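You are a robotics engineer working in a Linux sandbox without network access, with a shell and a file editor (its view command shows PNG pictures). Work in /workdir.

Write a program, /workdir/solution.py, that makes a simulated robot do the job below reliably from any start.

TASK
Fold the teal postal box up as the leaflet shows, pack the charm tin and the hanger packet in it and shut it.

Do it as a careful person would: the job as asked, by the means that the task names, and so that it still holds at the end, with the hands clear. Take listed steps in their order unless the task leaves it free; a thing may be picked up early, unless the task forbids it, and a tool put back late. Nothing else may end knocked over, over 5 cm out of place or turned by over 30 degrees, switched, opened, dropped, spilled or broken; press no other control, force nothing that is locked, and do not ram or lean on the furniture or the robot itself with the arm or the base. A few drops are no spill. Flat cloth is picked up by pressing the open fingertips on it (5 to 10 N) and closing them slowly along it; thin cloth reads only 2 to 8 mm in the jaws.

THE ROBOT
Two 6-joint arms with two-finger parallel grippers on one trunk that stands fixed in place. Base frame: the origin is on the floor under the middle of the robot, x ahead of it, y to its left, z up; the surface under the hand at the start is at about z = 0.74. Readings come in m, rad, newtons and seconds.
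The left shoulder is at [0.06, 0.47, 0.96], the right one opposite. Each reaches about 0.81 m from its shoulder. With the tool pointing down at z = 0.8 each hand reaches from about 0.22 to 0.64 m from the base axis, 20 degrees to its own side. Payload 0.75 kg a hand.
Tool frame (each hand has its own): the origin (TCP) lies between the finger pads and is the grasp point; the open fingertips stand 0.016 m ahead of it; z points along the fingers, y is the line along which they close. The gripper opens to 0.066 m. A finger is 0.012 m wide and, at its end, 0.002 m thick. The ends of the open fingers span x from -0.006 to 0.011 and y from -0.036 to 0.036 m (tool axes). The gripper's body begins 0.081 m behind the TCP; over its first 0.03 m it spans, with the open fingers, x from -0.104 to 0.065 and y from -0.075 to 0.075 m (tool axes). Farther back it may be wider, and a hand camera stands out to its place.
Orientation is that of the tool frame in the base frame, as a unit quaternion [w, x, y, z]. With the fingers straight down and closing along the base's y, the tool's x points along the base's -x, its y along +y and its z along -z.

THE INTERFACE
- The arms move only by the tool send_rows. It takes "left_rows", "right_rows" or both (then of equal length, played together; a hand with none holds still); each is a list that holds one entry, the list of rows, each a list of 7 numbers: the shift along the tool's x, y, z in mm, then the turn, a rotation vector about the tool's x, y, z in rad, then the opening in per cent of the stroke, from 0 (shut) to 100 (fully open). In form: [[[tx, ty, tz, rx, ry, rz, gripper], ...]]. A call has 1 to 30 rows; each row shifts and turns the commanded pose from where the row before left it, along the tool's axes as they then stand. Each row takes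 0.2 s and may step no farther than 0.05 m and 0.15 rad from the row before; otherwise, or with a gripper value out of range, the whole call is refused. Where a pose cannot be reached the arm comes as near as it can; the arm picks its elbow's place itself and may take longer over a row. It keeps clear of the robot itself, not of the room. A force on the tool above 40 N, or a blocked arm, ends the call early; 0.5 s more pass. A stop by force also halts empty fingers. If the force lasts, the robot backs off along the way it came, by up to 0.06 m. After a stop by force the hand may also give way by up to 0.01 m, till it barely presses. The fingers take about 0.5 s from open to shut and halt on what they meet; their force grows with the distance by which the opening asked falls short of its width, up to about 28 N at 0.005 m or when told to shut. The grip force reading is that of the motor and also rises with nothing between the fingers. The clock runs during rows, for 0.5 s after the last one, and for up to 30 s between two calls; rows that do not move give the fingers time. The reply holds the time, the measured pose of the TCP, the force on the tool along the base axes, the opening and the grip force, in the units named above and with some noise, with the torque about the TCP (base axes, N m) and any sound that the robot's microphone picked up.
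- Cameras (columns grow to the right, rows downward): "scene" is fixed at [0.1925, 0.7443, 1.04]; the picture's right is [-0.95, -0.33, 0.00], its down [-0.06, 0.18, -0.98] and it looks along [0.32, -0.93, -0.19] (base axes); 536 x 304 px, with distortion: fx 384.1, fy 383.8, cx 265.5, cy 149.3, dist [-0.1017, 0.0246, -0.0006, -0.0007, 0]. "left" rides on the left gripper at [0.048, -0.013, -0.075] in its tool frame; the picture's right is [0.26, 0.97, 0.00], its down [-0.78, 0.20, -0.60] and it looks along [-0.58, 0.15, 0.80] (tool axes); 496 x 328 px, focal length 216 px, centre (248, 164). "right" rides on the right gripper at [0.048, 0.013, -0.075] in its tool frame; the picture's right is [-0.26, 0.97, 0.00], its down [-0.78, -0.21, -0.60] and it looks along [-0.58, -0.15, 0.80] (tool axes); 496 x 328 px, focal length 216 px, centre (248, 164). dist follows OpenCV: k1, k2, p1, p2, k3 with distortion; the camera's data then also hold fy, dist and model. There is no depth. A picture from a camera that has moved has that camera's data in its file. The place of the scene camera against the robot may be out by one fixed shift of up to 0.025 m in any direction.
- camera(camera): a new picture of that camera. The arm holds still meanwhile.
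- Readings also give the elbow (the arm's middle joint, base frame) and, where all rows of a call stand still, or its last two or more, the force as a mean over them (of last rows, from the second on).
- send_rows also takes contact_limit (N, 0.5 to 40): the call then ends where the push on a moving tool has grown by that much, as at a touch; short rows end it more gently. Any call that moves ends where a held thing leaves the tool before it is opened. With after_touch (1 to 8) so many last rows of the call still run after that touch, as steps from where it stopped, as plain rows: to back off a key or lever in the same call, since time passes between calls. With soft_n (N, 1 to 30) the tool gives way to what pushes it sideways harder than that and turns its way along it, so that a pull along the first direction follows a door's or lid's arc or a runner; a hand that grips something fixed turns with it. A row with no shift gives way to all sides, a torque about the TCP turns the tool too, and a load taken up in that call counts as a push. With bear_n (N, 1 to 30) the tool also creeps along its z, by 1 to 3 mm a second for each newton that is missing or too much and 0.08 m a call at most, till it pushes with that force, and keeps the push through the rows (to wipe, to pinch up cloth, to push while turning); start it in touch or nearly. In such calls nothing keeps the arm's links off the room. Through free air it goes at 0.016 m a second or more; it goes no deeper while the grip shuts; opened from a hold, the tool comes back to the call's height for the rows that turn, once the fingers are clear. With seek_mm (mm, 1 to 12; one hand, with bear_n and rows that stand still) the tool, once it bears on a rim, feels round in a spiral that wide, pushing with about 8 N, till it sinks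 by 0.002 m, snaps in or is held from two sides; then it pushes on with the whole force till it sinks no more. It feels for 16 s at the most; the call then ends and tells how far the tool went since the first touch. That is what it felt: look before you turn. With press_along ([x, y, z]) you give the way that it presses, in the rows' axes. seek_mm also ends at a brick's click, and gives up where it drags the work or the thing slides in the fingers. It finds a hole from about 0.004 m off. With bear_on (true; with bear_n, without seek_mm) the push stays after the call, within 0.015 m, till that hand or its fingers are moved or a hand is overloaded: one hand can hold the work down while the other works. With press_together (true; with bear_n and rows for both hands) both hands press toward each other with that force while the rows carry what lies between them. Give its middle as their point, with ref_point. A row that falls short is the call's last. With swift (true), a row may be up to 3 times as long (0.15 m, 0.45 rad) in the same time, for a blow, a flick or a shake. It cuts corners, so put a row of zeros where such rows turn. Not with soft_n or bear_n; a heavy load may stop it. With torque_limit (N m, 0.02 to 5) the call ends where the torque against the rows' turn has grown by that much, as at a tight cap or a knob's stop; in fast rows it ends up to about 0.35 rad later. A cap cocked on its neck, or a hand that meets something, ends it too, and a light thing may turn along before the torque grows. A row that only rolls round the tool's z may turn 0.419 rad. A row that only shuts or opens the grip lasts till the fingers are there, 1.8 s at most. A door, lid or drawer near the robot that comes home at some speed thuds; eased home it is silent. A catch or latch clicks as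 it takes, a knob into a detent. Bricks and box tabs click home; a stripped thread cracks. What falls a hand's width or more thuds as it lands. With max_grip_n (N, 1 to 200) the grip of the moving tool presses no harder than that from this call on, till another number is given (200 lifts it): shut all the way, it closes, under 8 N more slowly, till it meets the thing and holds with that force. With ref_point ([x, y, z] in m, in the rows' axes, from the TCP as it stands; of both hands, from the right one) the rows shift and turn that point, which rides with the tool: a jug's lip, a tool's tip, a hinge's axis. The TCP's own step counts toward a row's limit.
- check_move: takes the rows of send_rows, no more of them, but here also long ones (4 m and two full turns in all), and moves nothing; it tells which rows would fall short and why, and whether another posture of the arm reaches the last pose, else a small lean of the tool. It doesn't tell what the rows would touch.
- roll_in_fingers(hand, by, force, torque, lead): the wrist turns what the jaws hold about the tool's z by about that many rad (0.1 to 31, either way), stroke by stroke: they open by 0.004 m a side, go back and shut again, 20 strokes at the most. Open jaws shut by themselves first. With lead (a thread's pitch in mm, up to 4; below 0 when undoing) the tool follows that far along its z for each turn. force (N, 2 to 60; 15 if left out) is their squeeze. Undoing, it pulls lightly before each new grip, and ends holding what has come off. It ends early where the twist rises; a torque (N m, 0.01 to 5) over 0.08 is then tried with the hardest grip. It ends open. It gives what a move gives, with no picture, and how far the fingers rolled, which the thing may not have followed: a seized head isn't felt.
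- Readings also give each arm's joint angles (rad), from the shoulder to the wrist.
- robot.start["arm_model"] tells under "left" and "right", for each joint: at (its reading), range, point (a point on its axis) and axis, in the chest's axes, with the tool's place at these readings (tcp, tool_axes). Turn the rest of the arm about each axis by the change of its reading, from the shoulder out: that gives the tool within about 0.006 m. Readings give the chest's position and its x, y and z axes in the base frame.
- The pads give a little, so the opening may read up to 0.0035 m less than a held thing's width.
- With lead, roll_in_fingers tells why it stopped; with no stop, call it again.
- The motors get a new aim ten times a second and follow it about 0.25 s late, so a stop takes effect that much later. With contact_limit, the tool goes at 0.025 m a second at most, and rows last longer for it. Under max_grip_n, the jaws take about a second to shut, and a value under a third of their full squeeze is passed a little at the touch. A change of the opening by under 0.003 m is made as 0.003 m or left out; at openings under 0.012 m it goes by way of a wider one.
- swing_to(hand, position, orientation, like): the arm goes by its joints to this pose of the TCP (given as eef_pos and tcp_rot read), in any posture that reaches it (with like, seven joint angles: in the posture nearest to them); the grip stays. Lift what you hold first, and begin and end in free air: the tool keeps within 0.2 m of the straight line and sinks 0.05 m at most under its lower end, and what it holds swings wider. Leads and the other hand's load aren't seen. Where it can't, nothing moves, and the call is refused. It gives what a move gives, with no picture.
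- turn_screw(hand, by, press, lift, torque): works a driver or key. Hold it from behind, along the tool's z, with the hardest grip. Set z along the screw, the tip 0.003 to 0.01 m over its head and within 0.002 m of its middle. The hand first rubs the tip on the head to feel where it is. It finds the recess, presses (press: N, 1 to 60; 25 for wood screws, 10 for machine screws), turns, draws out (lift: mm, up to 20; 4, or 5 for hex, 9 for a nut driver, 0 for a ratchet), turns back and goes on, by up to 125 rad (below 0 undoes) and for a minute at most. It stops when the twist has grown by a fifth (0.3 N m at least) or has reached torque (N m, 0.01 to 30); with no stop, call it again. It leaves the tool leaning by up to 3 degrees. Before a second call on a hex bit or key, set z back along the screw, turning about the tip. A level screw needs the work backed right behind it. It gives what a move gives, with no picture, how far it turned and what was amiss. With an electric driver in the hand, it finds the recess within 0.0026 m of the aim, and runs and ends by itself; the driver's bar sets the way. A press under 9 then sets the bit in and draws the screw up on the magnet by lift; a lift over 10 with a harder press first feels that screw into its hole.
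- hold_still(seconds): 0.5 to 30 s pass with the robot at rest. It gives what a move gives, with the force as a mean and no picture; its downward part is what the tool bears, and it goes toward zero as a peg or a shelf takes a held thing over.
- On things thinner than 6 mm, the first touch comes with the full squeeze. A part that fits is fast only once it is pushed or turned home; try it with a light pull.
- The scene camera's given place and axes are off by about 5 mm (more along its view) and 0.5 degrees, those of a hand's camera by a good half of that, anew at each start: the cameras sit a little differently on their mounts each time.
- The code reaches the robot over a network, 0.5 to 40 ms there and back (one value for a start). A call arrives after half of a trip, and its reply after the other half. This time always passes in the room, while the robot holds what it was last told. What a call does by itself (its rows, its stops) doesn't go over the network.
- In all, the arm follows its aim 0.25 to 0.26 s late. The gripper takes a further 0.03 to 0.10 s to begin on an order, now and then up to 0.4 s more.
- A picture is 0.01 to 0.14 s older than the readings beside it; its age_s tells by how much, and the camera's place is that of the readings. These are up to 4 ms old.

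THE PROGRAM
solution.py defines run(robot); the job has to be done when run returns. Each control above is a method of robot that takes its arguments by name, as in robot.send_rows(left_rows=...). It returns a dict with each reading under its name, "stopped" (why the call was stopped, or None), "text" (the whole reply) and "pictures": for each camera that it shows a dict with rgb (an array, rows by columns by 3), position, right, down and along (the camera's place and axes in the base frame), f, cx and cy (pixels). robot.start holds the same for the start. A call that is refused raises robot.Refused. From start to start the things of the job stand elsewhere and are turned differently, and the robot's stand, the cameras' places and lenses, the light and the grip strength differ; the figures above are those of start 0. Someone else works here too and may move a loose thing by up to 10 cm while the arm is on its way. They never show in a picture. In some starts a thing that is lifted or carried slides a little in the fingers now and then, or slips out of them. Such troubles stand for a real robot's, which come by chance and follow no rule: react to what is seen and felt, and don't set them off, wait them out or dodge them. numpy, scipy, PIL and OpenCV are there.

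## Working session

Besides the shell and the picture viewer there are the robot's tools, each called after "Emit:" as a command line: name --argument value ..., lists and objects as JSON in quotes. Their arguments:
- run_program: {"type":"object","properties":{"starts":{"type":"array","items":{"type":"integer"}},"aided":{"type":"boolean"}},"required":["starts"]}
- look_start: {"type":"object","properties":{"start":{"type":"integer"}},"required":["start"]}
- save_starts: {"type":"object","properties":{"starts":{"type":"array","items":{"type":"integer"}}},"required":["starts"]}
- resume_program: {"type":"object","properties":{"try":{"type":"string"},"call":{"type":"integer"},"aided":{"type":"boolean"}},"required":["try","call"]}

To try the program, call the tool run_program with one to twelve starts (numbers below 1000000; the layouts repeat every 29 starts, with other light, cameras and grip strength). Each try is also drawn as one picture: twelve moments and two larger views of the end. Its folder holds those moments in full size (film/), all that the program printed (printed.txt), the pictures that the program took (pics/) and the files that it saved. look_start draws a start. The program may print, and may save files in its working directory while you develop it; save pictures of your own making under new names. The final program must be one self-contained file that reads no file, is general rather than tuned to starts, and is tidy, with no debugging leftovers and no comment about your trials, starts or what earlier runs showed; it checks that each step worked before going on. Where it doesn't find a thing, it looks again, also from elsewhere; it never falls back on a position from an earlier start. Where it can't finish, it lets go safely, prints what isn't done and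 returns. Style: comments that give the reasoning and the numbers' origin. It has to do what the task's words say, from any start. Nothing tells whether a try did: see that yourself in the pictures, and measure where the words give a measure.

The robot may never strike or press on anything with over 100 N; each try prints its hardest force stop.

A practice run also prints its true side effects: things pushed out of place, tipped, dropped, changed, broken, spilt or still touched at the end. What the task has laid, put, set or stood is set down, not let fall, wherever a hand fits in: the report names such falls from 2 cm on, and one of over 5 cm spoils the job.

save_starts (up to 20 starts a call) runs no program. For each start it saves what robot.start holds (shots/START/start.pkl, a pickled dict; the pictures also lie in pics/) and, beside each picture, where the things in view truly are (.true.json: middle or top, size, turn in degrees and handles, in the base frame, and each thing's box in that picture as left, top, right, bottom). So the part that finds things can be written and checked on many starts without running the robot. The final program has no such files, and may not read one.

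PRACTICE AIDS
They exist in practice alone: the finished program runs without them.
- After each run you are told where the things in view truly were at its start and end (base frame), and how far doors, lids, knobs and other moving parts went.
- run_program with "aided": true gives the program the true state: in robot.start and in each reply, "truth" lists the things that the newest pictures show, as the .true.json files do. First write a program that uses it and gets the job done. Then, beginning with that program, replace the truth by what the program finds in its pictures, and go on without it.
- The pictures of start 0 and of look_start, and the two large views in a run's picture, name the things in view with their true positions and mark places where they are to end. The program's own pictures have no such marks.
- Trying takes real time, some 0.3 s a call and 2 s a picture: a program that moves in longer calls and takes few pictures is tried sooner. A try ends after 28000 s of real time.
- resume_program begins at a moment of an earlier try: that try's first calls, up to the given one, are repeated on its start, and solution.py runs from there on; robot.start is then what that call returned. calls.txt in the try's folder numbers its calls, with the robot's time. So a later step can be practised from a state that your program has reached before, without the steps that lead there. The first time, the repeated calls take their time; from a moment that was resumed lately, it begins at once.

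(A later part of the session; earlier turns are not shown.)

```bash
cd /workdir; cat src/g_fold.py
```

```text
# ---------------------------------------------------------------- folding
class Arc:
    """Poses of the open gripper whose outer finger follows a panel round its crease."""

    def __init__(self, box, name, edge, side, width, lean_along, camera):
        R, t = box.frames()[PANELS[name].parent]
        self.centre, self.out = t + R @ PANELS[name].hinge, R @ PANELS[name].outward
        self.along = np.cross(self.out, Z) * np.sign(np.cross(self.out, Z) @ side)
        self.edge, self.width, self.floor = edge, width, 0.0
        self.upright = rot(np.cross(Z, self.along), lean_along) @ frame(-Z, x=self.along * camera)

    def radial(self, angle):
        return self.out * np.cos(np.radians(angle)) + Z * np.sin(np.radians(angle))

    def pose(self, angle, radius, lean, along=0.0):
        """The pad's end at this place round the crease, its lowest corner level with the panel's underside."""
        R = rot(np.cross(Z, self.out), lean) @ self.upright
        end = finger(self.width, np.sign(R[:, 1] @ self.out))[:4] @ R.T
        lead = end.mean(0)
        lead = lead + self.out * ((end - lead) @ self.out).min() + Z * (end - lead)[:, 2].min()
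        point = self.centre + self.along * along + self.radial(angle) * radius + Z * (self.floor - CARD / 2)
        return point - lead, R


class Folding(Work):
    def touch_down(self, hand, arc, lean, along):
        """Set the finger on the table just outside the panel's edge and note how high the table feels."""
        rig = self.rig
        arc.floor = 0.004
        rig.move({hand: arc.pose(0, arc.edge + 0.008, lean, along)}, 0.012)
        rig.settle(hand, tries=1)
        arc.floor, rig.arms[hand].push = 0.0, -Z * 9
        rig.move({hand: arc.pose(0, arc.edge + 0.008, lean, along)}, 0.002)
        arc.floor = rig.error(hand)[2]

    def lift(self, hand, arc, radius, leans, along, angles, preload):
        """Raise a panel by its edge, which the finger's pad presses toward the crease."""
        rig = self.rig
        rig.bear({hand: rig.arms[hand].push * Z - arc.out * preload, self.other(hand): -Z * 24 + arc.out * preload / 2})
        along += rig.error(hand) @ arc.along
        self.note("loaded", [hand])
        angles = np.linspace(*angles, int(np.radians(angles[1] - angles[0]) * radius / 0.003) + 2)
        rig.play({hand: [arc.pose(a, radius, lean, along) for a, lean in zip(angles, np.linspace(*leans, len(angles)))]},
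                 pushes={hand: [arc.radial(a + 90) * 3 - arc.radial(a) * preload for a in angles]})
        self.note("lifted", [hand])
        if rig.error(hand) @ arc.out < -0.015:
            raise Setback("the finger has slipped off the card's edge")

    def get_under(self, hand, arc, lean, along, depth, hold):
        """The lid's hand presses the raised lid flat, which rocks the rest of the blank off the table. The finger
        slides under the panel's edge, and the lid's hand goes over to hold the floor down."""
        rig, holder = self.rig, self.lid_hand
        rock = tip_pose(self.at(0, 140, 2.8), hold[1])
        self.approach({hand: arc.pose(0, arc.edge + 0.008, lean, along), holder: rock}, {hand: arc.width, holder: 0.0})
        arc.floor = 0.003
        rig.move({hand: arc.pose(0, arc.edge + 0.008, lean, along)}, 0.012)
        self.hold(holder, rock, 14)
        self.note("rocked")
        rig.move({hand: arc.pose(0, arc.edge - depth, lean, along)}, 0.003)
        rig.settle(hand, tries=1)
        self.note("under", [hand])
        rig.bear({holder: np.zeros(3)})
        rig.move({holder: (rock[0] + Z * 0.021, rock[1])}, 0.002)
        rig.move({holder: [(rock[0] + Z * 0.04, rock[1]), (hold[0] + Z * 0.04, hold[1])]})
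        self.note("let go", [hand])
        rig.move({holder: (hold[0] + Z * 0.02, hold[1])})
        rig.settle(holder, tries=1)
        rig.move({holder: (hold[0] - Z * 0.001, hold[1])}, 0.003)
        self.note("down")
        rig.bear({holder: -Z * 20})
        arc.floor = 0.0
        self.note("held")

    def fold_side(self, tag, top=160):
        rig, name, hand, holder = self.rig, "side" + tag, self.front_hand, self.lid_hand
        a, first, ears = (1 if tag == self.far else -1), self.box[name], ["fear" + tag, "bear" + tag]
        marks = (0, 0.047, 24), (90, 0.032, 20), (top, 0.032, 20)

        def arc_of(option):
            return Arc(self.box, name, 0.039, self.own(hand), 0.06, *option)

        def stages(option):
            return [(arc_of(option).pose(*mark, 0.015), self.box.copy(**{name: mark[0]}), 0.06) for mark in marks]

        option = self.choose(product((30, 38, 22) if tag == self.far else (14, 7), (1, -1)),
                             lambda o: self.clearance(hand, stages(o), self.flat_panels() + [name] + ears), 0.005)
        arc = arc_of(option)
        hold = self.plan_hold(holder, [(10 * a, 30), (0, 42)], stages(option))
        if first < 25:
            self.get_under(hand, arc, 24, 0.015, 0.009, hold)
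            self.lift(hand, arc, 0.031, (24, 20), 0.015, (5, 36), 6)
        else:
            entry = arc.pose(first - 25, 0.045, 20, 0.015)
            self.approach({hand: entry, holder: hold}, {hand: arc.width, holder: 0.0})
            self.hold(holder, hold, 22)
            rig.move({hand: entry}, 0.012)
        angles = np.linspace(45 if first < 25 else first - 15, top, 16)
        rig.play({hand: [arc.pose(t, 0.032, 20, 0.015) for t in angles]},
                 pushes={hand: [arc.radial(t + 90) * 4 for t in angles]})
        for _ in range(3):
            short = -rig.error(hand) @ arc.radial(top + 80)
            self.note("short", [hand])
            if short < 0.002:
                break
            rig.bear({hand: arc.radial(top + 80) * (np.linalg.norm(rig.arms[hand].push) + 3)})
        rig.call("hold_still", seconds=10)
        self.note("over", [hand])
        rig.bear({hand: np.zeros(3), holder: -Z * 10})
        rig.move({hand: [arc.pose(135, 0.038, 20, 0.015), arc.pose(105, 0.055, 20, 0.015)]}, 0.008)
        self.box = self.box.copy(**{name: 0.59 * top}, **dict.fromkeys(ears, -40))
        self.withdraw(*HANDS)

    def fold_ear(self, end, tag, top=152):
        rig, name, side = self.rig, end + tag, "side" + tag
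        hand = self.front_hand if end == "fear" else self.lid_hand
        holder, a, v = self.other(hand), (1 if tag == self.far else -1), (1 if end == "bear" else -1)
        first = self.box[name]

        def stage(camera, angle, wall=None):
            wall = np.interp(angle, (first, 30), (self.box[side], 88)) if wall is None else wall
            box = self.box.copy(**{name: angle, side: wall})
            R = frame(-Z, x=camera * box.copy(**{name: max(angle, 0)}).frames()[name][0] @ PANELS[name].outward)
            return tip_pose(box.on(name, self.flip * a * 96, v * 88), R), box, 0.0

        camera = self.choose((1, -1), lambda c: self.clearance(
            hand, [stage(c, t) for t in np.linspace(first, top, 6)], [name, side]), 0.02)
        start = stage(camera, first)
        path = [stage(camera, t) for t in np.linspace(max(first, 0), top, 21)]
        hold = self.plan_hold(holder, [(0, -72 * v), (0, -40 * v)], [start] + path[::4])
        self.approach({hand: start[0], holder: hold}, {hand: 0.04, holder: 0.0})
        self.hold(holder, hold, 16)
        rig.move({hand: start[0]}, 0.012)
        rig.settle(hand, tries=2)
        if first < 0:
            rig.play({hand: [stage(camera, t)[0] for t in np.linspace(first, 0, 8)]}, {hand: np.linspace(0.03, 0.012, 8)})
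        rig.grip(hand, 0.0, max_grip_n=12)
        self.note("pinch %.1f" % (rig.width(hand) * 1e3), [hand])
        n = len(path) // 3
        for part in (path[:n], path[n:2 * n], path[2 * n:]):
            rig.play({hand: [pose for pose, _, _ in part]}, pushes={hand: [box.frames()[name][0][:, 2] * 3 for _, box, _ in part]})
            self.note("ear", [hand])
        rig.call("hold_still", seconds=6)
        rig.arms[hand].push = np.zeros(3)
        rig.play({hand: [stage(camera, t, 90)[0] for t in np.linspace(top, 90, 10)]})
        self.note("back", [hand])
        rig.grip(hand, 0.016)
        self.box[name] = self.box[side] = 90
        self.withdraw(*HANDS)

    def raise_front(self):
        rig, hand, holder = self.rig, self.front_hand, self.lid_hand

        def arc_of(option):
            return Arc(self.box, "front", 0.0828, X, 0.04, *option)

        def stages(option):
            return [(arc_of(option).pose(t, r, 35), self.box.copy(front=min(t, 90)), 0.04)
                    for t, r in ((0, 0.09), (60, 0.07), (100, 0.07))]

        option = self.choose(product((0, 12, -12), (-1, 1)),
                             lambda o: self.clearance(hand, stages(o), ["base", "front", "top", "inner"]), 0.005)
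        arc = arc_of(option)
        hold = self.plan_hold(holder, [(0, 30), (0, 40)], stages(option))
        self.get_under(hand, arc, 35, 0.0, 0.012, hold)
        angles = np.linspace(5, 100, 26)
        rig.play({hand: [arc.pose(t, 0.07, np.interp(t, (0, 35), (35, 28))) for t in angles]},
                 pushes={hand: [arc.radial(t + 90) * 3 for t in angles]})
        self.note("front", [hand])
        rig.call("hold_still", seconds=6)
        rig.arms[hand].push = np.zeros(3)
        rig.move({hand: [arc.pose(75, 0.075, 28), arc.pose(50, 0.09, 28), arc.pose(50, 0.125, 28)]}, 0.012)
        self.box = self.box.copy(front=51, top=10, inner=2)
        self.withdraw(*HANDS)

    def straddle(self, roll, front=90, gap=0):
        """Pose, box and opening that put the inner finger on the inner wall and the outer one gap mm behind the front wall."""
        top = min(roll - max(min(roll / 5, 10), self.box["inner"]), 92)
        box = self.box.copy(front=front, top=top, inner=roll - top)
        R = self.stance(0, -np.interp(roll, (110, 155), (25, 0)), (-1, 0))
        inner = self.lower_finger(R)
        tip = tip_of(touching(box, "inner", (0, -127), R, 0.0, inner))
        width = (tip - self.at(0, -55.6 - gap, 0)) @ self.dir(0, 1) / abs(R[:, 1] @ self.dir(0, 1))
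        width = np.clip(width, 0.04 * (gap > 0), STROKE)
        return tip_pose(tip, R, width, *inner), box, width

    def roll_over(self):
        """Raise the front wall and roll wall top and inner wall over. The spring of the front wall is borne by the
        inner finger at first; where the wall is hooked from an earlier go, the outer finger has to bear it."""
        rig, hand, holder = self.rig, self.front_hand, self.lid_hand
        rolled, front, inward = self.box["top"] + self.box["inner"], self.box["front"], self.dir(0, 1)
        if self.box["top"] < 25:
            marks = (rolled, front - 15), (rolled, min(front + 15, 88)), (max(rolled, 40), 88), (60, 90), (80, 90)
            held = [(stage, stage[1].frames()["inner"][0][:, 2] * 4) for stage in (self.straddle(*mark, 5) for mark in marks)]
            held.append((self.straddle(100), -Z * 7))
        else:
            R = self.stance(0, -25, (-1, 0))
            held = [((touching(box, "front", (0, -85), R, STROKE, (-self.lower_finger(R)[0],)), box, STROKE), inward * 7)
                    for box in (self.box.copy(front=angle) for angle in (front - 15, (front + 90) / 2, 92))]
            held += [(self.straddle(rolled - 5), inward * 7), (self.straddle(rolled + 12), inward * 5 - Z * 7)]
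        rolled = held[-1][0][1]["top"] + held[-1][0][1]["inner"]
        free = [(self.straddle(roll), -Z * 9) for roll in (115, 130, 145, 160, 170) if roll > rolled + 5]
        hold = self.plan_hold(holder, [(0, 30), (0, 40)], [stage for stage, _ in held])
        (p, R), _, width = held[0][0]
        self.approach({hand: (p + Z * 0.04, R), holder: hold}, {hand: width, holder: 0.0})
        self.hold(holder, hold, 22)
        rig.move({hand: (p, R)}, 0.012)
        for stages in (held[1:], free):
            for (pose, box, width), rig.arms[hand].push in stages:
                rig.squeeze(hand, pose, width - 0.002 * (width < 0.028))
                self.note("r%d" % (box["top"] + box["inner"]), [hand])
                if np.linalg.norm(rig.error(hand)) > 0.014 or rig.width(hand) > width + 0.009:
                    raise Setback("the inner wall doesn't roll over")
            if stages is not free:
                rig.bear({hand: -Z * 8})
                self.withdraw(holder)
        self.press_tabs()

    def press_tabs(self):
        """Pinch the inner wall to the front wall. Tilting the hand then lowers the inner finger alone, which takes the
        inner wall down with it till its two tabs click into their slots."""
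        rig, hand = self.rig, self.front_hand
        tip, rig.clicks = tip_of(self.straddle(180)[0]) + Z * 0.002, 0
        for grip, force in ((16, 10), (12, 16), (22, 16), (28, 22)):
            if rig.clicks < 2:
                for lean in (-5, 0, 4, 8, 11):
                    rig.arms[hand].push = -Z * (force if lean >= 0 else 6)
                    rig.squeeze(hand, tip_pose(tip, self.stance(0, lean, (-1, 0))), 0.0, max_grip_n=grip)
                    self.note("tabs%d w%.1f" % (rig.clicks, rig.width(hand) * 1e3), [hand])
            if rig.width(hand) > 0.017:
                raise Setback("the inner wall doesn't come up to the front wall")
        rig.call("hold_still", seconds=4)
        rig.arms[hand].push = np.zeros(3)
        rig.squeeze(hand, tip_pose(tip, self.stance(0, 0, (-1, 0))), 0.03 if rig.clicks else STROKE)
        self.box["front"], self.box["top"], self.box["inner"] = (90, 82, 98) if rig.clicks else (53, 55, 58)
        self.withdraw(*HANDS)

    def set_lid(self):
        """Lift the lid once by the flap's end: its crease keeps some 10 degrees, so that fingers fit under it."""
        rig, hand, holder = self.rig, self.lid_hand, self.front_hand

        def arc_of(option):
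            return Arc(self.box, "back", 0.167, X, 0.04, *option)

        def stages(option):
            return [(arc_of(option).pose(t, 0.17, 5 + t / 5), self.box.copy(back=t), 0.04) for t in (0, 32)]

        option = self.choose(product((0, 12, -12), (-1, 1)), lambda o: self.clearance(hand, stages(o), self.flat_panels()), 0.005)
        arc = arc_of(option)
        hold = self.plan_hold(holder, [(0, 10), (0, 25)], stages(option))
        self.approach({hand: arc.pose(0, 0.175, 5), holder: hold}, {hand: arc.width, holder: 0.0})
        self.hold(holder, hold, 20)
        self.touch_down(hand, arc, 5, 0.0)
        rig.arms[hand].push = -Z * 8 - arc.out * 10
        rig.move({hand: arc.pose(0, arc.edge, 5)}, 0.002)
        self.lift(hand, arc, arc.edge, (5, 12), 0.0, (0, 32), 12)
        rig.call("hold_still", seconds=3)
        rig.bear({hand: np.zeros(3), holder: -Z * 18})
        rig.move({hand: [arc.pose(32, arc.edge + 0.012, 5), arc.pose(16, arc.edge + 0.014, 5)]}, 0.012)
        self.box["lid"] = 10
        self.withdraw(*HANDS)

    def rocked(self):
        """The box with its lid pressed flat on the table: the tray, light as it is, rocks up by the creases' set."""
        box = self.box.copy()
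        box.x[3:5] = -box.dir(1, 0, 0)[:2] * np.radians(box["lid"] + box["back"])
        box.x[:3] += self.box.copy(lid=0, back=0).on("lid", 0, 93.1) - box.on("lid", 0, 93.1)
        return box

    def fold_leaf(self, name, top=172):
        """Fold a wing or the flap over onto the lid, which the other hand presses flat on the table."""
        rig, hand, holder = self.rig, self.lid_hand, self.front_hand
        u = np.sign(PANELS[name].outward[0])
        flat = self.rocked()

        def stage(option, angle):
            outward, camera = option
            if name == "flap":
                point = self.flip * 28, np.interp(angle, (20, 60), (214, 216))
                lean, width = np.interp(angle, (30, 120), (55, 35)), np.interp(angle, (30, 80, 135, top), (0.06, 0.03, 0.03, 0.01))
            else:
                point = u * np.interp(angle, (30, 80, 130, 160), (99, 95, 95, 97)), 158
                lean, width = np.interp(angle, (40, 110), (57, 42)), np.interp(angle, (40, 120), (STROKE, 0.0))
            swing = rot(Z, -u * np.interp(angle, (50, 120), (outward, 0)))
            R = swing @ self.stance(0, lean, (camera, 0))
            box = flat.copy(**{name: angle})
            return touching(box, name, point, R, width, self.lower_finger(R)), box, width

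        first = 24
        option = self.choose(product((20, 12, 5, 0), (-1, 1)), lambda o: self.clearance(
            hand, [stage(o, t) for t in np.linspace(first, top, 6)], ["lid", name]), 0.003)
        path = [stage(option, t) for t in np.linspace(first, top, 21)]
        places = [(self.flip * u * a, v) for a, v in ((5, 135), (0, 145), (-10, 135), (-20, 145), (-5, 120))]
        if name == "flap":
            places = [(-28, 150), (-28, 142)]
        hold = self.plan_hold(holder, places, path[::4], ("lid",))
        (under, R), _, width = path[0]
        under[2] = TABLE + lowest(R, width) + 0.001
        behind = under - unit(R[:, 2] * [1, 1, 0]) * 0.02
        self.approach({hand: (behind, R), holder: hold}, {hand: width, holder: 0.0})
        rig.move({hand: (behind + Z * 0.004, R)}, 0.012)
        rig.settle(hand, tries=2)
        rig.move({hand: (under, R)}, 0.004)
        self.note("under", [hand])
        rig.move({holder: (hold[0] + Z * 0.016, hold[1])})
        self.hold(holder, hold, 27)
        self.note("held")
        poses, boxes, widths = zip(*path)
        rig.follow(hand, poses, widths, [box.frames()[name][0][:, 2] for box in boxes], 8 if name == "flap" else 6)
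        self.note("leaf")
        rig.call("hold_still", seconds=8)
        rig.arms[hand].push = np.zeros(3)
        poses, _, widths = zip(*(stage(option, t) for t in np.linspace(top, 80, 8)))
        rig.play({hand: list(poses)}, {hand: widths})
        self.box[name] = 0.58 * top
        self.release(holder, 0.02)
        self.withdraw(*HANDS)

    def raise_back(self, top=50):
        rig, hand, holder = self.rig, self.lid_hand, self.front_hand

        def stage(camera, angle):
            box = self.box.copy(back=angle, lid=np.interp(angle, (0, 6, 12, 25), (self.box["lid"], 21, 30, 38)))
            R = self.stance(0, np.interp(angle, (12, 45), (55, 38)), (camera, 0))
            width = np.interp(angle, (0, 45), (STROKE, 0.055))
            return touching(box, "lid", (0, np.interp(angle, (0, 20), (176, 168))), R, width, self.lower_finger(R)), box, width

        angles = np.r_[0, 3, 6, 9, np.linspace(12, top, 8)]
        camera = self.choose((-1, 1), lambda c: self.clearance(hand, [stage(c, t) for t in angles[::2]], ("lid", "flap")))
        path = [stage(camera, t) for t in angles]
        hold = self.plan_hold(holder, [(0, 5), (0, -5)], path[::3] + path[-1:])
        (under, R), _, width = path[0]
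        under[2] = TABLE + lowest(R, width) + 0.001
        behind = under + self.dir(0, 1) * 0.025
        self.approach({hand: (behind, R), holder: hold}, {hand: width, holder: 0.0})
        self.hold(holder, hold, 18)
        rig.move({hand: (behind + Z * 0.004, R)}, 0.012)
        rig.settle(hand, tries=2)
        rig.move({hand: (under, R)}, 0.004)
        poses, boxes, widths = zip(*path)
        rig.follow(hand, poses, widths, [box.frames()["lid"][0][:, 2] for box in boxes], 2)
        rig.call("hold_still", seconds=6)
        rig.arms[hand].push = np.zeros(3)
        p, R = poses[-1]
        rig.move({hand: (p + self.dir(0, 1) * 0.11, R)}, 0.012)
        self.box["back"], self.box["lid"] = 21, 22
        self.withdraw(*HANDS)

    def shut(self):
        rig, hand, holder = self.rig, self.lid_hand, self.front_hand
        first = self.box["back"] + self.box["lid"]

        def stage(camera, total, flap=self.box["flap"]):
            back = np.interp(total, (first, 130), (self.box["back"], 90))
            box = self.box.copy(back=back, lid=total - back, flap=flap)
            R = self.stance(0, np.interp(total, (70, 110, 160), (58, 46, 30)), (camera, 0))
            return touching(box, "lid", (0, 150), R, 0.0, (-1, 1)), box, 0.0

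        def push(totals, force):
            poses, boxes, widths = zip(*(stage(camera, t) for t in totals))
            rig.follow(hand, poses, widths, [box.frames()["lid"][0][:, 2] for box in boxes], force)

        totals = np.linspace(first, 145, 17)
        camera = self.choose((-1, 1), lambda c: self.clearance(hand, [stage(c, t) for t in np.linspace(first, 180, 7)], ("lid", "flap")))
        path = [stage(camera, t) for t in totals]
        others = cKDTree(np.vstack([hand_points(pose, 0.0) for pose, _, _ in path[::3]]))

        def nest(option):
            return tip_pose(self.at(0, -54.5, 38), self.stance(0, -option[0], (option[1], 0)))

        hold = nest(self.choose(product((45, 50), (-1, 1)), lambda o: self.clearance(
            holder, [(nest(o), box, 0.011) for _, box, _ in path[::4]], ("front", "top", "inner"), others)))
        R = hold[1]
        start = path[0][0]
        behind = start[0] + self.dir(0, 1) * 0.07, start[1]
        self.approach({hand: behind, holder: hold}, {hand: 0.0, holder: 0.011})
        rig.move({hand: behind, holder: (hold[0] + Z * 0.012, R)}, 0.012)
        rig.settle(holder)
        rig.move({holder: (hold[0] - Z * 0.003, R)}, 0.003)
        rig.bear({holder: -Z * 16})
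        rig.bear({holder: -Z * 18 + self.dir(0, 1) * 4})
        self.note("nest")
        rig.move({hand: start}, 0.012)
        push(totals, 2)
        self.note("half")

        def horn(v, w, lean):
            R = self.stance(0, -lean, (np.sign(hold[1][:, 0] @ self.dir(1, 0)), 0))
            return tip_pose(self.at(0, v, w), R, 0.03, *self.lower_finger(R))

        def together(pose, total, force):
            lid, box, _ = stage(camera, total)
            rig.arms[holder].push = self.dir(0, 1) * force
            rig.arms[hand].push = box.frames()["lid"][0][:, 2] * 3 - self.dir(0, 1) * force / 2
            rig.move({holder: pose, hand: lid}, 0.003)
            self.note("tuck", [holder, hand])

        rig.bear({holder: np.zeros(3)})
        rig.move({holder: [(hold[0] - R[:, 2] * 0.015, R), horn(-64, 62, 28)]}, 0.008, widths={holder: 0.03})
        rig.settle(holder, tries=2)
        self.note("over")
        together(horn(-52, 54, 27), 145, 1)
        together(horn(-39, 46, 26), 145, 4)
        together(horn(-39, 28, 36), 156, 4)
        push(np.linspace(158, 166, 3), 5)
        self.note("in", [holder, hand])
        rig.arms[holder].push = np.zeros(3)
        rig.arms[hand].push = -Z * 6 - self.dir(0, 1) * 2
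        p, R = rig.arms[holder].aim
        rig.move({holder: (p - R[:, 2] * 0.035, R), hand: stage(camera, 171)[0]}, 0.005)
        self.note("off", [holder, hand])
        push(np.linspace(174, 181, 3), 5)
        self.note("down")
        rig.call("hold_still", seconds=3)
        self.box["back"], self.box["lid"], self.box["flap"] = 87, 93, 86
        self.release(hand, 0.02)
        self.withdraw(*HANDS)
```

```bash
cd /workdir; cat src/a_base.py src/b_model.py src/d_rig.py
```

```text
from functools import lru_cache
from itertools import permutations, product

import numpy as np
import cv2
from scipy.spatial.transform import Rotation, Slerp
from scipy.optimize import least_squares
from scipy import ndimage
from scipy.spatial import cKDTree

X, Y, Z = np.eye(3)
HANDS = ("left", "right")
SHOULDER = {"left": np.array([0.06, 0.47, 0.96]), "right": np.array([0.06, -0.47, 0.96])}
UPPER, FORE, HAND = 0.3058, 0.300, 0.1997
DOWN = np.diag([-1.0, 1.0, -1.0])


def vec(*a):
    return np.array(a, float)


def unit(a):
    return np.asarray(a, float) / np.linalg.norm(a)


def wrap(angle):
    return (angle + np.pi) % (2 * np.pi) - np.pi


def rot(axis, deg):
    return Rotation.from_rotvec(unit(axis) * np.radians(deg)).as_matrix()


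def expm(rv):
    return cv2.Rodrigues(np.asarray(rv, float))[0]


def logm(R):
    return Rotation.from_matrix(R).as_rotvec()


def from_quat(q):
    return Rotation.from_quat([q[1], q[2], q[3], q[0]]).as_matrix()


def to_quat(R):
    q = Rotation.from_matrix(R).as_quat()
    return [float(q[3]), float(q[0]), float(q[1]), float(q[2])]


def frame(z, x=None, y=None):
    z = unit(z)
    if x is not None:
        y = unit(np.cross(z, x))
    else:
        y = unit(y - z * np.dot(y, z))
    return np.column_stack([np.cross(y, z), y, z])


def ry(a):
    c, s = np.cos(a), np.sin(a)
    return np.array([[c, 0, s], [0, 1, 0], [-s, 0, c]])


def rz(a):
    c, s = np.cos(a), np.sin(a)
    return np.array([[c, -s, 0], [s, c, 0], [0, 0, 1]])


def rx(a):
    c, s = np.cos(a), np.sin(a)
    return np.array([[1, 0, 0], [0, c, -s], [0, s, c]])


SIGN = {"left": -1.0, "right": 1.0}
KNEE = 0.196


def fk(hand, q, full=False):
    s = SIGN[hand]
    A = rz(s * q[0])
    elbow = SHOULDER[hand] + A @ ry(q[1] + KNEE) @ Z * UPPER
    B = A @ ry(q[1] + q[2])
    wrist = elbow + B @ Z * FORE
    C = B @ rz(s * q[3]) @ ry(q[4])
    R = C @ rz(s * q[5])
    p = wrist + R[:, 2] * HAND
    if full:
        axes = np.array([s * Z, A[:, 1], A[:, 1], s * B[:, 2], C[:, 1], s * C[:, 2]])
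        pts = np.array([SHOULDER[hand], SHOULDER[hand], elbow, wrist, wrist, wrist])
        return p, R, axes, pts
    return p, R


def ik(hand, p, R, flip=False):
    s = SIGN[hand]
    w = p - R[:, 2] * HAND - SHOULDER[hand]
    d = np.linalg.norm(w)
    dd = min(d, UPPER + FORE - 1e-6)
    phi = np.arctan2(w[1], w[0])
    pitch = np.arctan2(np.hypot(w[0], w[1]), w[2])
    a = np.arccos((UPPER**2 + dd**2 - FORE**2) / (2 * UPPER * dd))
    b = np.arccos((FORE**2 + dd**2 - UPPER**2) / (2 * FORE * dd))
    q1 = pitch - a - KNEE
    q2 = pitch + b - q1
    W = (rz(phi) @ ry(q1 + q2)).T @ R
    q4 = np.arccos(np.clip(W[2, 2], -1, 1)) * (-1 if flip else 1)
    k = np.sign(q4) or 1
    q3 = np.arctan2(k * W[1, 2], k * W[0, 2])
    q5 = np.arctan2(k * W[2, 1], -k * W[2, 0])
    return vec(s * phi, q1, q2, s * q3, q4, s * q5), d


# ---------------------------------------------------------------- the box as a chain of panels
TABLE = 0.740
CARD = 0.0028


def _mirror(half):
    return half + [(-u, v) for u, v in half[::-1]]


def _panels():
    out = {"base": (None, (0, 0), (0, 1), _mirror([(76.5, -54.2), (76.5, 54.2)])),
           "front": ("base", (0, -54.2), (0, -1), _mirror([(77.5, -93.2), (77.5, -54.2)])),
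           "top": ("front", (0, -93.2), (0, -1), _mirror([(74, -99.9), (74, -93.2)])),
           "inner": ("top", (0, -99.9), (0, -1), _mirror([(71, -137), (74, -99.9)])),
           "back": ("base", (0, 54.2), (0, 1), _mirror([(76.5, 54.2), (76.5, 93.1)])),
           "lid": ("back", (0, 93.1), (0, 1), _mirror([(72, 93.1), (72, 191.1)])),
           "flap": ("lid", (0, 191.1), (0, 1), _mirror([(66.7, 191.1), (55.5, 221.3)]))}
    for tag, s in (("R", 1), ("L", -1)):
        def own(pts):
            return [(s * u, v) for u, v in pts[::s]]
        out["side" + tag] = ("base", (s * 76.5, 0), (s, 0),
                             own([(76.5, -50.7), (115.5, -50.7), (115.5, 50.7), (76.5, 50.7)]))
        out["fear" + tag] = ("side" + tag, (s * 96.7, -50.7), (0, -1),
                             own([(79.3, -100), (104, -100), (113.8, -81), (113.8, -50.7), (79.3, -50.7)]))
        out["bear" + tag] = ("side" + tag, (s * 96.7, 50.7), (0, 1),
                             own([(79.3, 50.7), (113.8, 50.7), (113.8, 78), (104, 97), (79.3, 97)]))
        out["wing" + tag] = ("lid", (s * 72, 142), (s, 0),
                             own([(72, 97), (80, 101.5), (89.5, 109.5), (103.8, 133), (103.8, 171.3), (72, 185)]))
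    return out


class Panel:
    def __init__(self, name, parent, hinge, outward, outline):
        self.name, self.parent = name, parent
        self.hinge = vec(*hinge, 0) / 1000
        self.outward = vec(*outward, 0)
        self.axis = np.cross(self.outward, Z)
        self.corners = np.array([(u, v, 0) for u, v in outline], float) / 1000
        along = np.roll(self.corners, -1, 0) - self.corners
        self.lengths = np.linalg.norm(along, axis=1)
        self.along = along / self.lengths[:, None]
        self.normals = np.cross(self.along, Z)


PANELS = {name: Panel(name, *data) for name, data in _panels().items()}
HINGES = [name for name in PANELS if name != "base"]


def lineage(name):
    return [] if name == "base" else lineage(PANELS[name].parent) + [name]


class Box:
    """Pose of the floor panel's middle (x, y, z, two small tilts, yaw) and the creases' angles."""

    def __init__(self, x, y, yaw):
        self.x = np.zeros(6 + len(HINGES))
        self.x[:6] = x, y, TABLE + CARD / 2, 0, 0, yaw

    def copy(self, **angles):
        other = Box(0, 0, 0)
        other.x = self.x.copy()
        for name, deg in angles.items():
            other[name] = deg
        return other

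    def __getitem__(self, name):
        return np.degrees(self.x[6 + HINGES.index(name)])

    def __setitem__(self, name, deg):
        self.x[6 + HINGES.index(name)] = np.radians(deg)

    @property
    def R(self):
        return expm(vec(self.x[3], self.x[4], 0)) @ rz(self.x[5])

    def at(self, u, v, w):
        """Base-frame point from millimetres along, across and above the table."""
        return vec(self.x[0], self.x[1], TABLE) + rz(self.x[5]) @ vec(u, v, w) / 1000

    def dir(self, u, v, w):
        return rz(self.x[5]) @ unit(vec(u, v, w))

    def local(self, p):
        return (np.asarray(p) - vec(self.x[0], self.x[1], TABLE)) @ rz(self.x[5]) * 1000

    def frames(self):
        out = {"base": (self.R, self.x[:3])}
        for name, angle in zip(HINGES, self.x[6:]):
            panel = PANELS[name]
            R, t = out[panel.parent]
            turn = expm(panel.axis * angle)
            out[name] = (R @ turn, t + R @ (panel.hinge - turn @ panel.hinge))
        return out

    def corners(self):
        return np.vstack([t + PANELS[name].corners @ R.T for name, (R, t) in self.frames().items()])

    def on(self, name, u, v, w=0):
        """Where the point (u, v) of the flat blank now is, w mm off the panel's inner face side."""
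        R, t = self.frames()[name]
        return t + R @ vec(u, v, w) / 1000

    def __str__(self):
        return "(%.4f %.4f %.1f) " % (self.x[0], self.x[1], np.degrees(self.x[5])) + " ".join(
            "%s=%.0f" % (n, self[n]) for n in HINGES if abs(self[n]) > 1.5)


def _edge_samples(step=0.005):
    rows = []
    for k, panel in enumerate(PANELS.values()):
        for a, d, n, length in zip(panel.corners, panel.along, panel.normals, panel.lengths):
            count = int(length / step)
            for s in (np.arange(count) + 0.5) / max(count, 1):
                rows.append([k, *(a + d * length * s), *d, *n])
    rows = np.array(rows)
    return rows[:, 0].astype(int), rows[:, 1:4], rows[:, 4:7], rows[:, 7:10]


EDGE_PANEL, EDGE_POINT, EDGE_ALONG, EDGE_OUT = _edge_samples()
MOVES = np.array([[hinge in lineage(name) for hinge in HINGES] for name in PANELS])


def cast(frames, origin, rays, grow=0.0):
    """Nearest panel along each ray (-1: none) and its distance in ray lengths."""
    best = np.full(len(rays), np.inf)
    which = np.full(len(rays), -1)
    for k, (name, (R, t)) in enumerate(frames.items()):
        panel = PANELS[name]
        o, d = (origin - t) @ R, rays @ R
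        normals = np.vstack([panel.normals, Z, -Z])
        limits = np.r_[(panel.normals * panel.corners).sum(1) + grow, CARD / 2, CARD / 2]
        rate = d @ normals.T
        rate[np.abs(rate) < 1e-9] = 1e-9
        s = (limits - normals @ o) / rate
        enter = np.where(rate < 0, s, -np.inf).max(1)
        leave = np.where(rate > 0, s, np.inf).min(1)
        hit = (enter < leave) & (enter > 0) & (enter < best)
        best[hit], which[hit] = enter[hit], k
    return which, best


# ---------------------------------------------------------------- the fingers
def finger(width, side, back=False):
    """Corners of one finger's tapering end in the tool frame; with back, of the whole finger."""
    pts = [(x, y, 16.1) for x in (-1.4, 8.1) for y in (0.1, 2.8)]
    pts += [(x, y, -30) for x in (-17.9, 17.9) for y in (4.55, 21.3)]
    if back:
        pts += [(x, y, -52) for x in (-22, 31) for y in (4.5, 25)]
        pts += [(x, y, -74) for x in (-20, 20) for y in (4.5, 25)]
    pts = np.array(pts) / 1000
    pts[:, 1] = side * (pts[:, 1] + width / 2)
    return pts


def cuboid(x, y, z):
    return np.array([(a, b, c) for a in x for b in y for c in z]) / 1000


HAND_BODY = [cuboid((-24, 24), (-75, 75), (-112, -74)), cuboid((-104, -20), (-30, 30), (-150, -100)),
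             cuboid((20, 65), (-28, 28), (-100, -68)), cuboid((-32, 32), (-35, 35), (-230, -110))]


def skin(corners, step=0.012):
    """Points all over a block whose eight corners are listed as cuboid lists them."""
    block = corners.reshape(2, 2, 2, 3)
    counts = [int(np.linalg.norm(np.diff(block, axis=k), axis=-1).max() / step) + 2 for k in range(3)]
    s = np.stack(np.meshgrid(*(np.linspace(0, 1, n) for n in counts)), -1).reshape(-1, 3)
    s = s[((s == 0) | (s == 1)).any(1)]
    return np.einsum("ni,nj,nk,ijkc->nc", *(np.column_stack([1 - t, t]) for t in s.T), block)


BODY_SKIN = np.vstack([skin(part) for part in HAND_BODY])


@lru_cache(maxsize=None)
def _shut_finger_skin(side, step):
    return np.vstack([skin(finger(0, side, True)[k:k + 8], step if k == 0 else 0.008) for k in (0, 4, 8)])


def finger_skin(width, sides=(-1, 1), step=0.006):
    return np.vstack([_shut_finger_skin(s, step) + Y * s * width / 2 for s in sides])


# ---------------------------------------------------------------- moving the arms
STROKE = 0.066
STIFFNESS = vec(100, 320, 240, 25, 130, 25)
SAG = np.radians([0, 1.05, 0.8, 4, 3, 0])


class Setback(Exception):
    """A step can't go on as planned; the hands back off and the program looks again."""


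class Stopped(Setback):
    """The robot ended a move early."""


def between(a, b, s):
    return a[0] + (b[0] - a[0]) * s, a[1] @ expm(logm(a[1].T @ b[1]) * s)


def weight(hand, q):
    """The moment of the upper arm, the forearm and the hand about each joint, in m times their share of mass."""
    _, R, axes, points = fk(hand, q, True)
    links = (1, 0.5, points[1:3].mean(0)), (2, 1.0, points[2:4].mean(0)), (5, 1.3, points[3] + R[:, 2] * 0.08)
    return sum(mass * (np.cross(Z, middle - points) * axes).sum(1) * (np.arange(6) <= last) for last, mass, middle in links)


class Arm:
    def __init__(self, hand):
        self.hand = hand
        self.drag = np.zeros(3)
        self.bias = np.zeros(3)
        self.push = np.zeros(3)
        self.pushing = np.zeros(3)
        self.unsure = True

    def trail(self):
        """How far each joint comes to rest from its command."""
        load = weight(self.hand, self.q)
        lag = SAG * load
        lag[:3] += self.bias + self.drag * np.radians([0.12, 0.33 + 0.4 * abs(load[1]), 0.38])
        return lag


class Rig:
    def __init__(self, robot):
        self.robot, self.reading, self.clicks = robot, robot.start, 0
        self.eyes = Eyes()
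        self.arms = {h: Arm(h) for h in HANDS}
        for h, arm in self.arms.items():
            arm.width = self.width(h)
            self.resync(h)

    def read(self, hand):
        return np.array(self.reading[hand + "_eef_pos"]), from_quat(self.reading[hand + "_tcp_rot"])

    def joints(self, hand):
        return np.delete(self.reading[hand + "_joint angles"], 2)

    def width(self, hand):
        return self.reading[hand + "_grip_width"]

    def pose(self, hand):
        return self.eyes.true_pose(hand, *self.read(hand), self.joints(hand))

    def resync(self, hand):
        arm = self.arms[hand]
        arm.q, arm.aim, arm.unsure = self.joints(hand), self.pose(hand), True
        arm.drag, arm.bias, arm.push, arm.pushing = np.zeros((4, 3))
        arm.command = fk(hand, arm.q - arm.trail())

    def restate(self, hand):
        """After a row fell short the robot's commanded pose isn't known; an absolute move makes it known again."""
        p, R = self.arms[hand].command
        try:
            self.reading = self.call("swing_to", hand=hand, position=p.tolist(), orientation=to_quat(R),
                                     like=list(self.reading[hand + "_joint angles"]))
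            self.arms[hand].unsure = False
        except self.robot.Refused:
            pass

    def _command(self, hand, pose):
        """The pose to ask for so that the hand truly comes to rest at pose."""
        arm = self.arms[hand]
        q = min((wrap(ik(hand, *pose, flip)[0] - self.eyes.offsets(hand) - arm.q) for flip in (False, True)),
                key=lambda step: np.abs(step).sum()) + arm.q
        q[[3, 5]] = np.clip(q[[3, 5]], -3.03, 3.03)
        dq = q - arm.q
        arm.drag = np.clip(arm.drag - dq[:3] / 0.001, -1, 1)
        arm.bias = arm.bias * np.exp(-np.abs(dq[:5]).max() / 0.3)
        arm.q, arm.aim = q, pose
        q = q - arm.trail()
        change = arm.push - arm.pushing
        arm.pushing = arm.pushing + change * min(1, 3 / (np.linalg.norm(change) + 1e-9))
        p, R, axes, points = fk(hand, q, True)
        q += np.cross(axes, p + R[:, 2] * 0.016 - points) @ arm.pushing / STIFFNESS
        return fk(hand, q)

    def play(self, paths, widths=None, pushes=None, **options):
        """Run the hands along lists of true poses, one row each."""
        count = len(next(iter(paths.values())))
        widths = {h: np.broadcast_to((widths or {}).get(h, self.arms[h].width), count) for h in paths}
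        pushes = {h: np.broadcast_to((pushes or {}).get(h, self.arms[h].push), (count, 3)) for h in paths}
        extra = max(0, max(self.ramp(h) for h in paths) - count)
        pushes = {h: np.pad(f, ((0, extra), (0, 0)), "edge") for h, f in pushes.items()}
        paths = {h: path + path[-1:] * extra for h, path in paths.items()}
        widths = {h: np.pad(w, (0, extra), "edge") for h, w in widths.items()}
        count += extra
        for first in range(0, count, 30):
            rows = {}
            for h, path in paths.items():
                arm, out = self.arms[h], []
                for pose, arm.width, arm.push in list(zip(path, widths[h], pushes[h]))[first:first + 30]:
                    (p0, R0), (p1, R1) = arm.command, self._command(h, pose)
                    need = max(np.linalg.norm(p1 - p0) / 0.049, np.linalg.norm(logm(R0.T @ R1)) / 0.149)
                    arm.command = p1, R1 = between((p0, R0), (p1, R1), 1 / max(1, need))
                    opening = np.clip(100 * arm.width / STROKE, 0, 100)
                    out.append([float(v) for v in (*(R0.T @ (p1 - p0) * 1000), *logm(R0.T @ R1), opening)])
                rows[h + "_rows"] = [out]
            self.reading = self.call("send_rows", **rows, **options)
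            self.clicks += str(self.reading.get("heard")).count("click")
            why = self.reading["stopped"]
            if why or "out of reach" in self.reading["text"]:
                for h in paths:
                    self.resync(h)
                raise Stopped(why or "a pose was out of reach")

    def ramp(self, hand):
        return int(np.ceil(np.linalg.norm(self.arms[hand].push - self.arms[hand].pushing) / 3 - 1e-6))

    def bear(self, pushes):
        """Change the forces that the hands put on what they touch, without moving them."""
        for h, push in pushes.items():
            self.arms[h].push = push
        self.play({h: [self.arms[h].aim] for h in pushes})

    def call(self, name, **args):
        return getattr(self.robot, name)(**args)

    def move(self, ways, step=0.025, turn=0.11, widths=None, rows=1, **options):
        """Go through each hand's list of poses in straight lines, at most step m and turn rad a row."""
        ways = {h: [self.arms[h].aim] + (w if isinstance(w, list) else [w]) for h, w in ways.items()}
        paths = {h: [] for h in ways}
        for i in range(len(next(iter(ways.values()))) - 1):
            count = max(rows, *(int(np.ceil(max(np.linalg.norm(w[i + 1][0] - w[i][0]) / step,
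                                                np.linalg.norm(logm(w[i][1].T @ w[i + 1][1])) / turn)))
                                for w in ways.values()))
            for h, w in ways.items():
                paths[h] += [between(w[i], w[i + 1], (k + 1) / count) for k in range(count)]
        self.play(paths, widths, **options)

    def route(self, hand, pose):
        """Poses along the straight line in joint space, which stays clear of the wrist's singular stretch."""
        start, end = self.arms[hand].q + self.eyes.offsets(hand), ik(hand, *pose)[0]
        count = int(np.abs(end - start).max() / 0.25) + 2
        return [fk(hand, start + (end - start) * (k + 1) / count) for k in range(count)]

    def travel(self, poses, widths=None, **options):
        for h in poses:
            if self.arms[h].unsure:
                self.restate(h)
        routes = {h: self.route(h, pose) for h, pose in poses.items()}
        count = max(len(r) for r in routes.values())
        self.move({h: r + r[-1:] * (count - len(r)) for h, r in routes.items()}, 0.035, 0.12, widths, **options)

    def error(self, hand):
        return tip_of(self.pose(hand)) - tip_of(self.arms[hand].aim)

    def force(self, hand):
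        """The force that the fingertips put on what they touch, from how far the joints' springs are drawn."""
        p, R, axes, points = fk(hand, self.joints(hand), True)
        J = np.cross(axes, p + R[:, 2] * 0.016 - points)
        return self.arms[hand].pushing - np.linalg.solve((J.T / STIFFNESS) @ J, self.error(hand))

    def follow(self, hand, poses, widths, normals, force, most=18.0):
        """Push a panel round its crease. The crease's force is only roughly known and the arm is soft, so after
        each pose the push along the panel's normal is set to what the arm was found to bear."""
        arm = self.arms[hand]
        for k, (pose, width, normal) in enumerate(zip(poses, widths, normals)):
            for _ in range(3):
                arm.push = normal * force
                self.move({hand: pose}, 0.006, widths={hand: width})
                force = np.clip(force + 0.7 * (self.force(hand) @ normal - force), 0, most)
                if self.error(hand) @ normal > -0.003:
                    break
            self.followed(hand, k)
            if self.error(hand) @ normal < -0.012 or np.linalg.norm(self.error(hand)) > 0.02:
                raise Setback("a panel doesn't give way")

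    def followed(self, hand, k):
        pass

    def trim(self, hand):
        """In free air, what is left of the fingertips' error is made up by waist, shoulder and elbow."""
        arm = self.arms[hand]
        p, R, axes, points = fk(hand, self.joints(hand), True)
        off = np.linalg.solve(np.cross(axes[:3], tip_of((p, R)) - points[:3]).T, self.error(hand))
        arm.bias = np.clip(arm.bias + 0.7 * off, -0.012, 0.012)
        arm.drag = np.where(np.abs(off) > 0.001, np.sign(off), arm.drag)

    def settle(self, *hands, within=0.0013, tries=4):
        for _ in range(tries):
            off = [h for h in hands if np.linalg.norm(self.error(h)) > within]
            if not off:
                return True
            for h in off:
                self.trim(h)
            self.play({h: [self.arms[h].aim] for h in off})
        return all(np.linalg.norm(self.error(h)) < 2 * within for h in hands)

    def grip(self, hand, width, **options):
        self.play({hand: [self.arms[hand].aim] * 2}, {hand: width}, **options)

    def squeeze(self, hand, pose, width, **options):
        """A slow move with card between the jaws. As the card gives way, the robot may take it for lost and stop."""
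        push = self.arms[hand].push
        try:
            self.move({hand: pose}, 0.004, widths={hand: width}, rows=3, **options)
        except Stopped as stop:
            if "left the tool" not in str(stop):
                raise
            self.arms[hand].push = push
            self.move({hand: pose}, 0.004, widths={hand: width}, rows=3, **options)

    def look(self, camera):
        return View(camera, self.call("camera", camera=camera)["pictures"][camera], self.reading)


def tip_pose(point, R, width=0.0, side=0):
    """The tool pose that puts a fingertip's inner edge (side -1 or 1; 0: the shut pair's end) at point."""
    return point - R @ vec(0.0034, side * width / 2, 0.0161), R


def tip_of(pose, width=0.0, side=0):
    return pose[0] + pose[1] @ vec(0.0034, side * width / 2, 0.0161)


def lowest(R, width):
    """How far the fingers' lowest corner lies under the tool's origin."""
    return -min((finger(width, s, True) @ R[2]).min() for s in (-1, 1))


def lowest_of_tip(R):
    return -(R @ vec(0.0034, 0, 0.0161))[2]
```

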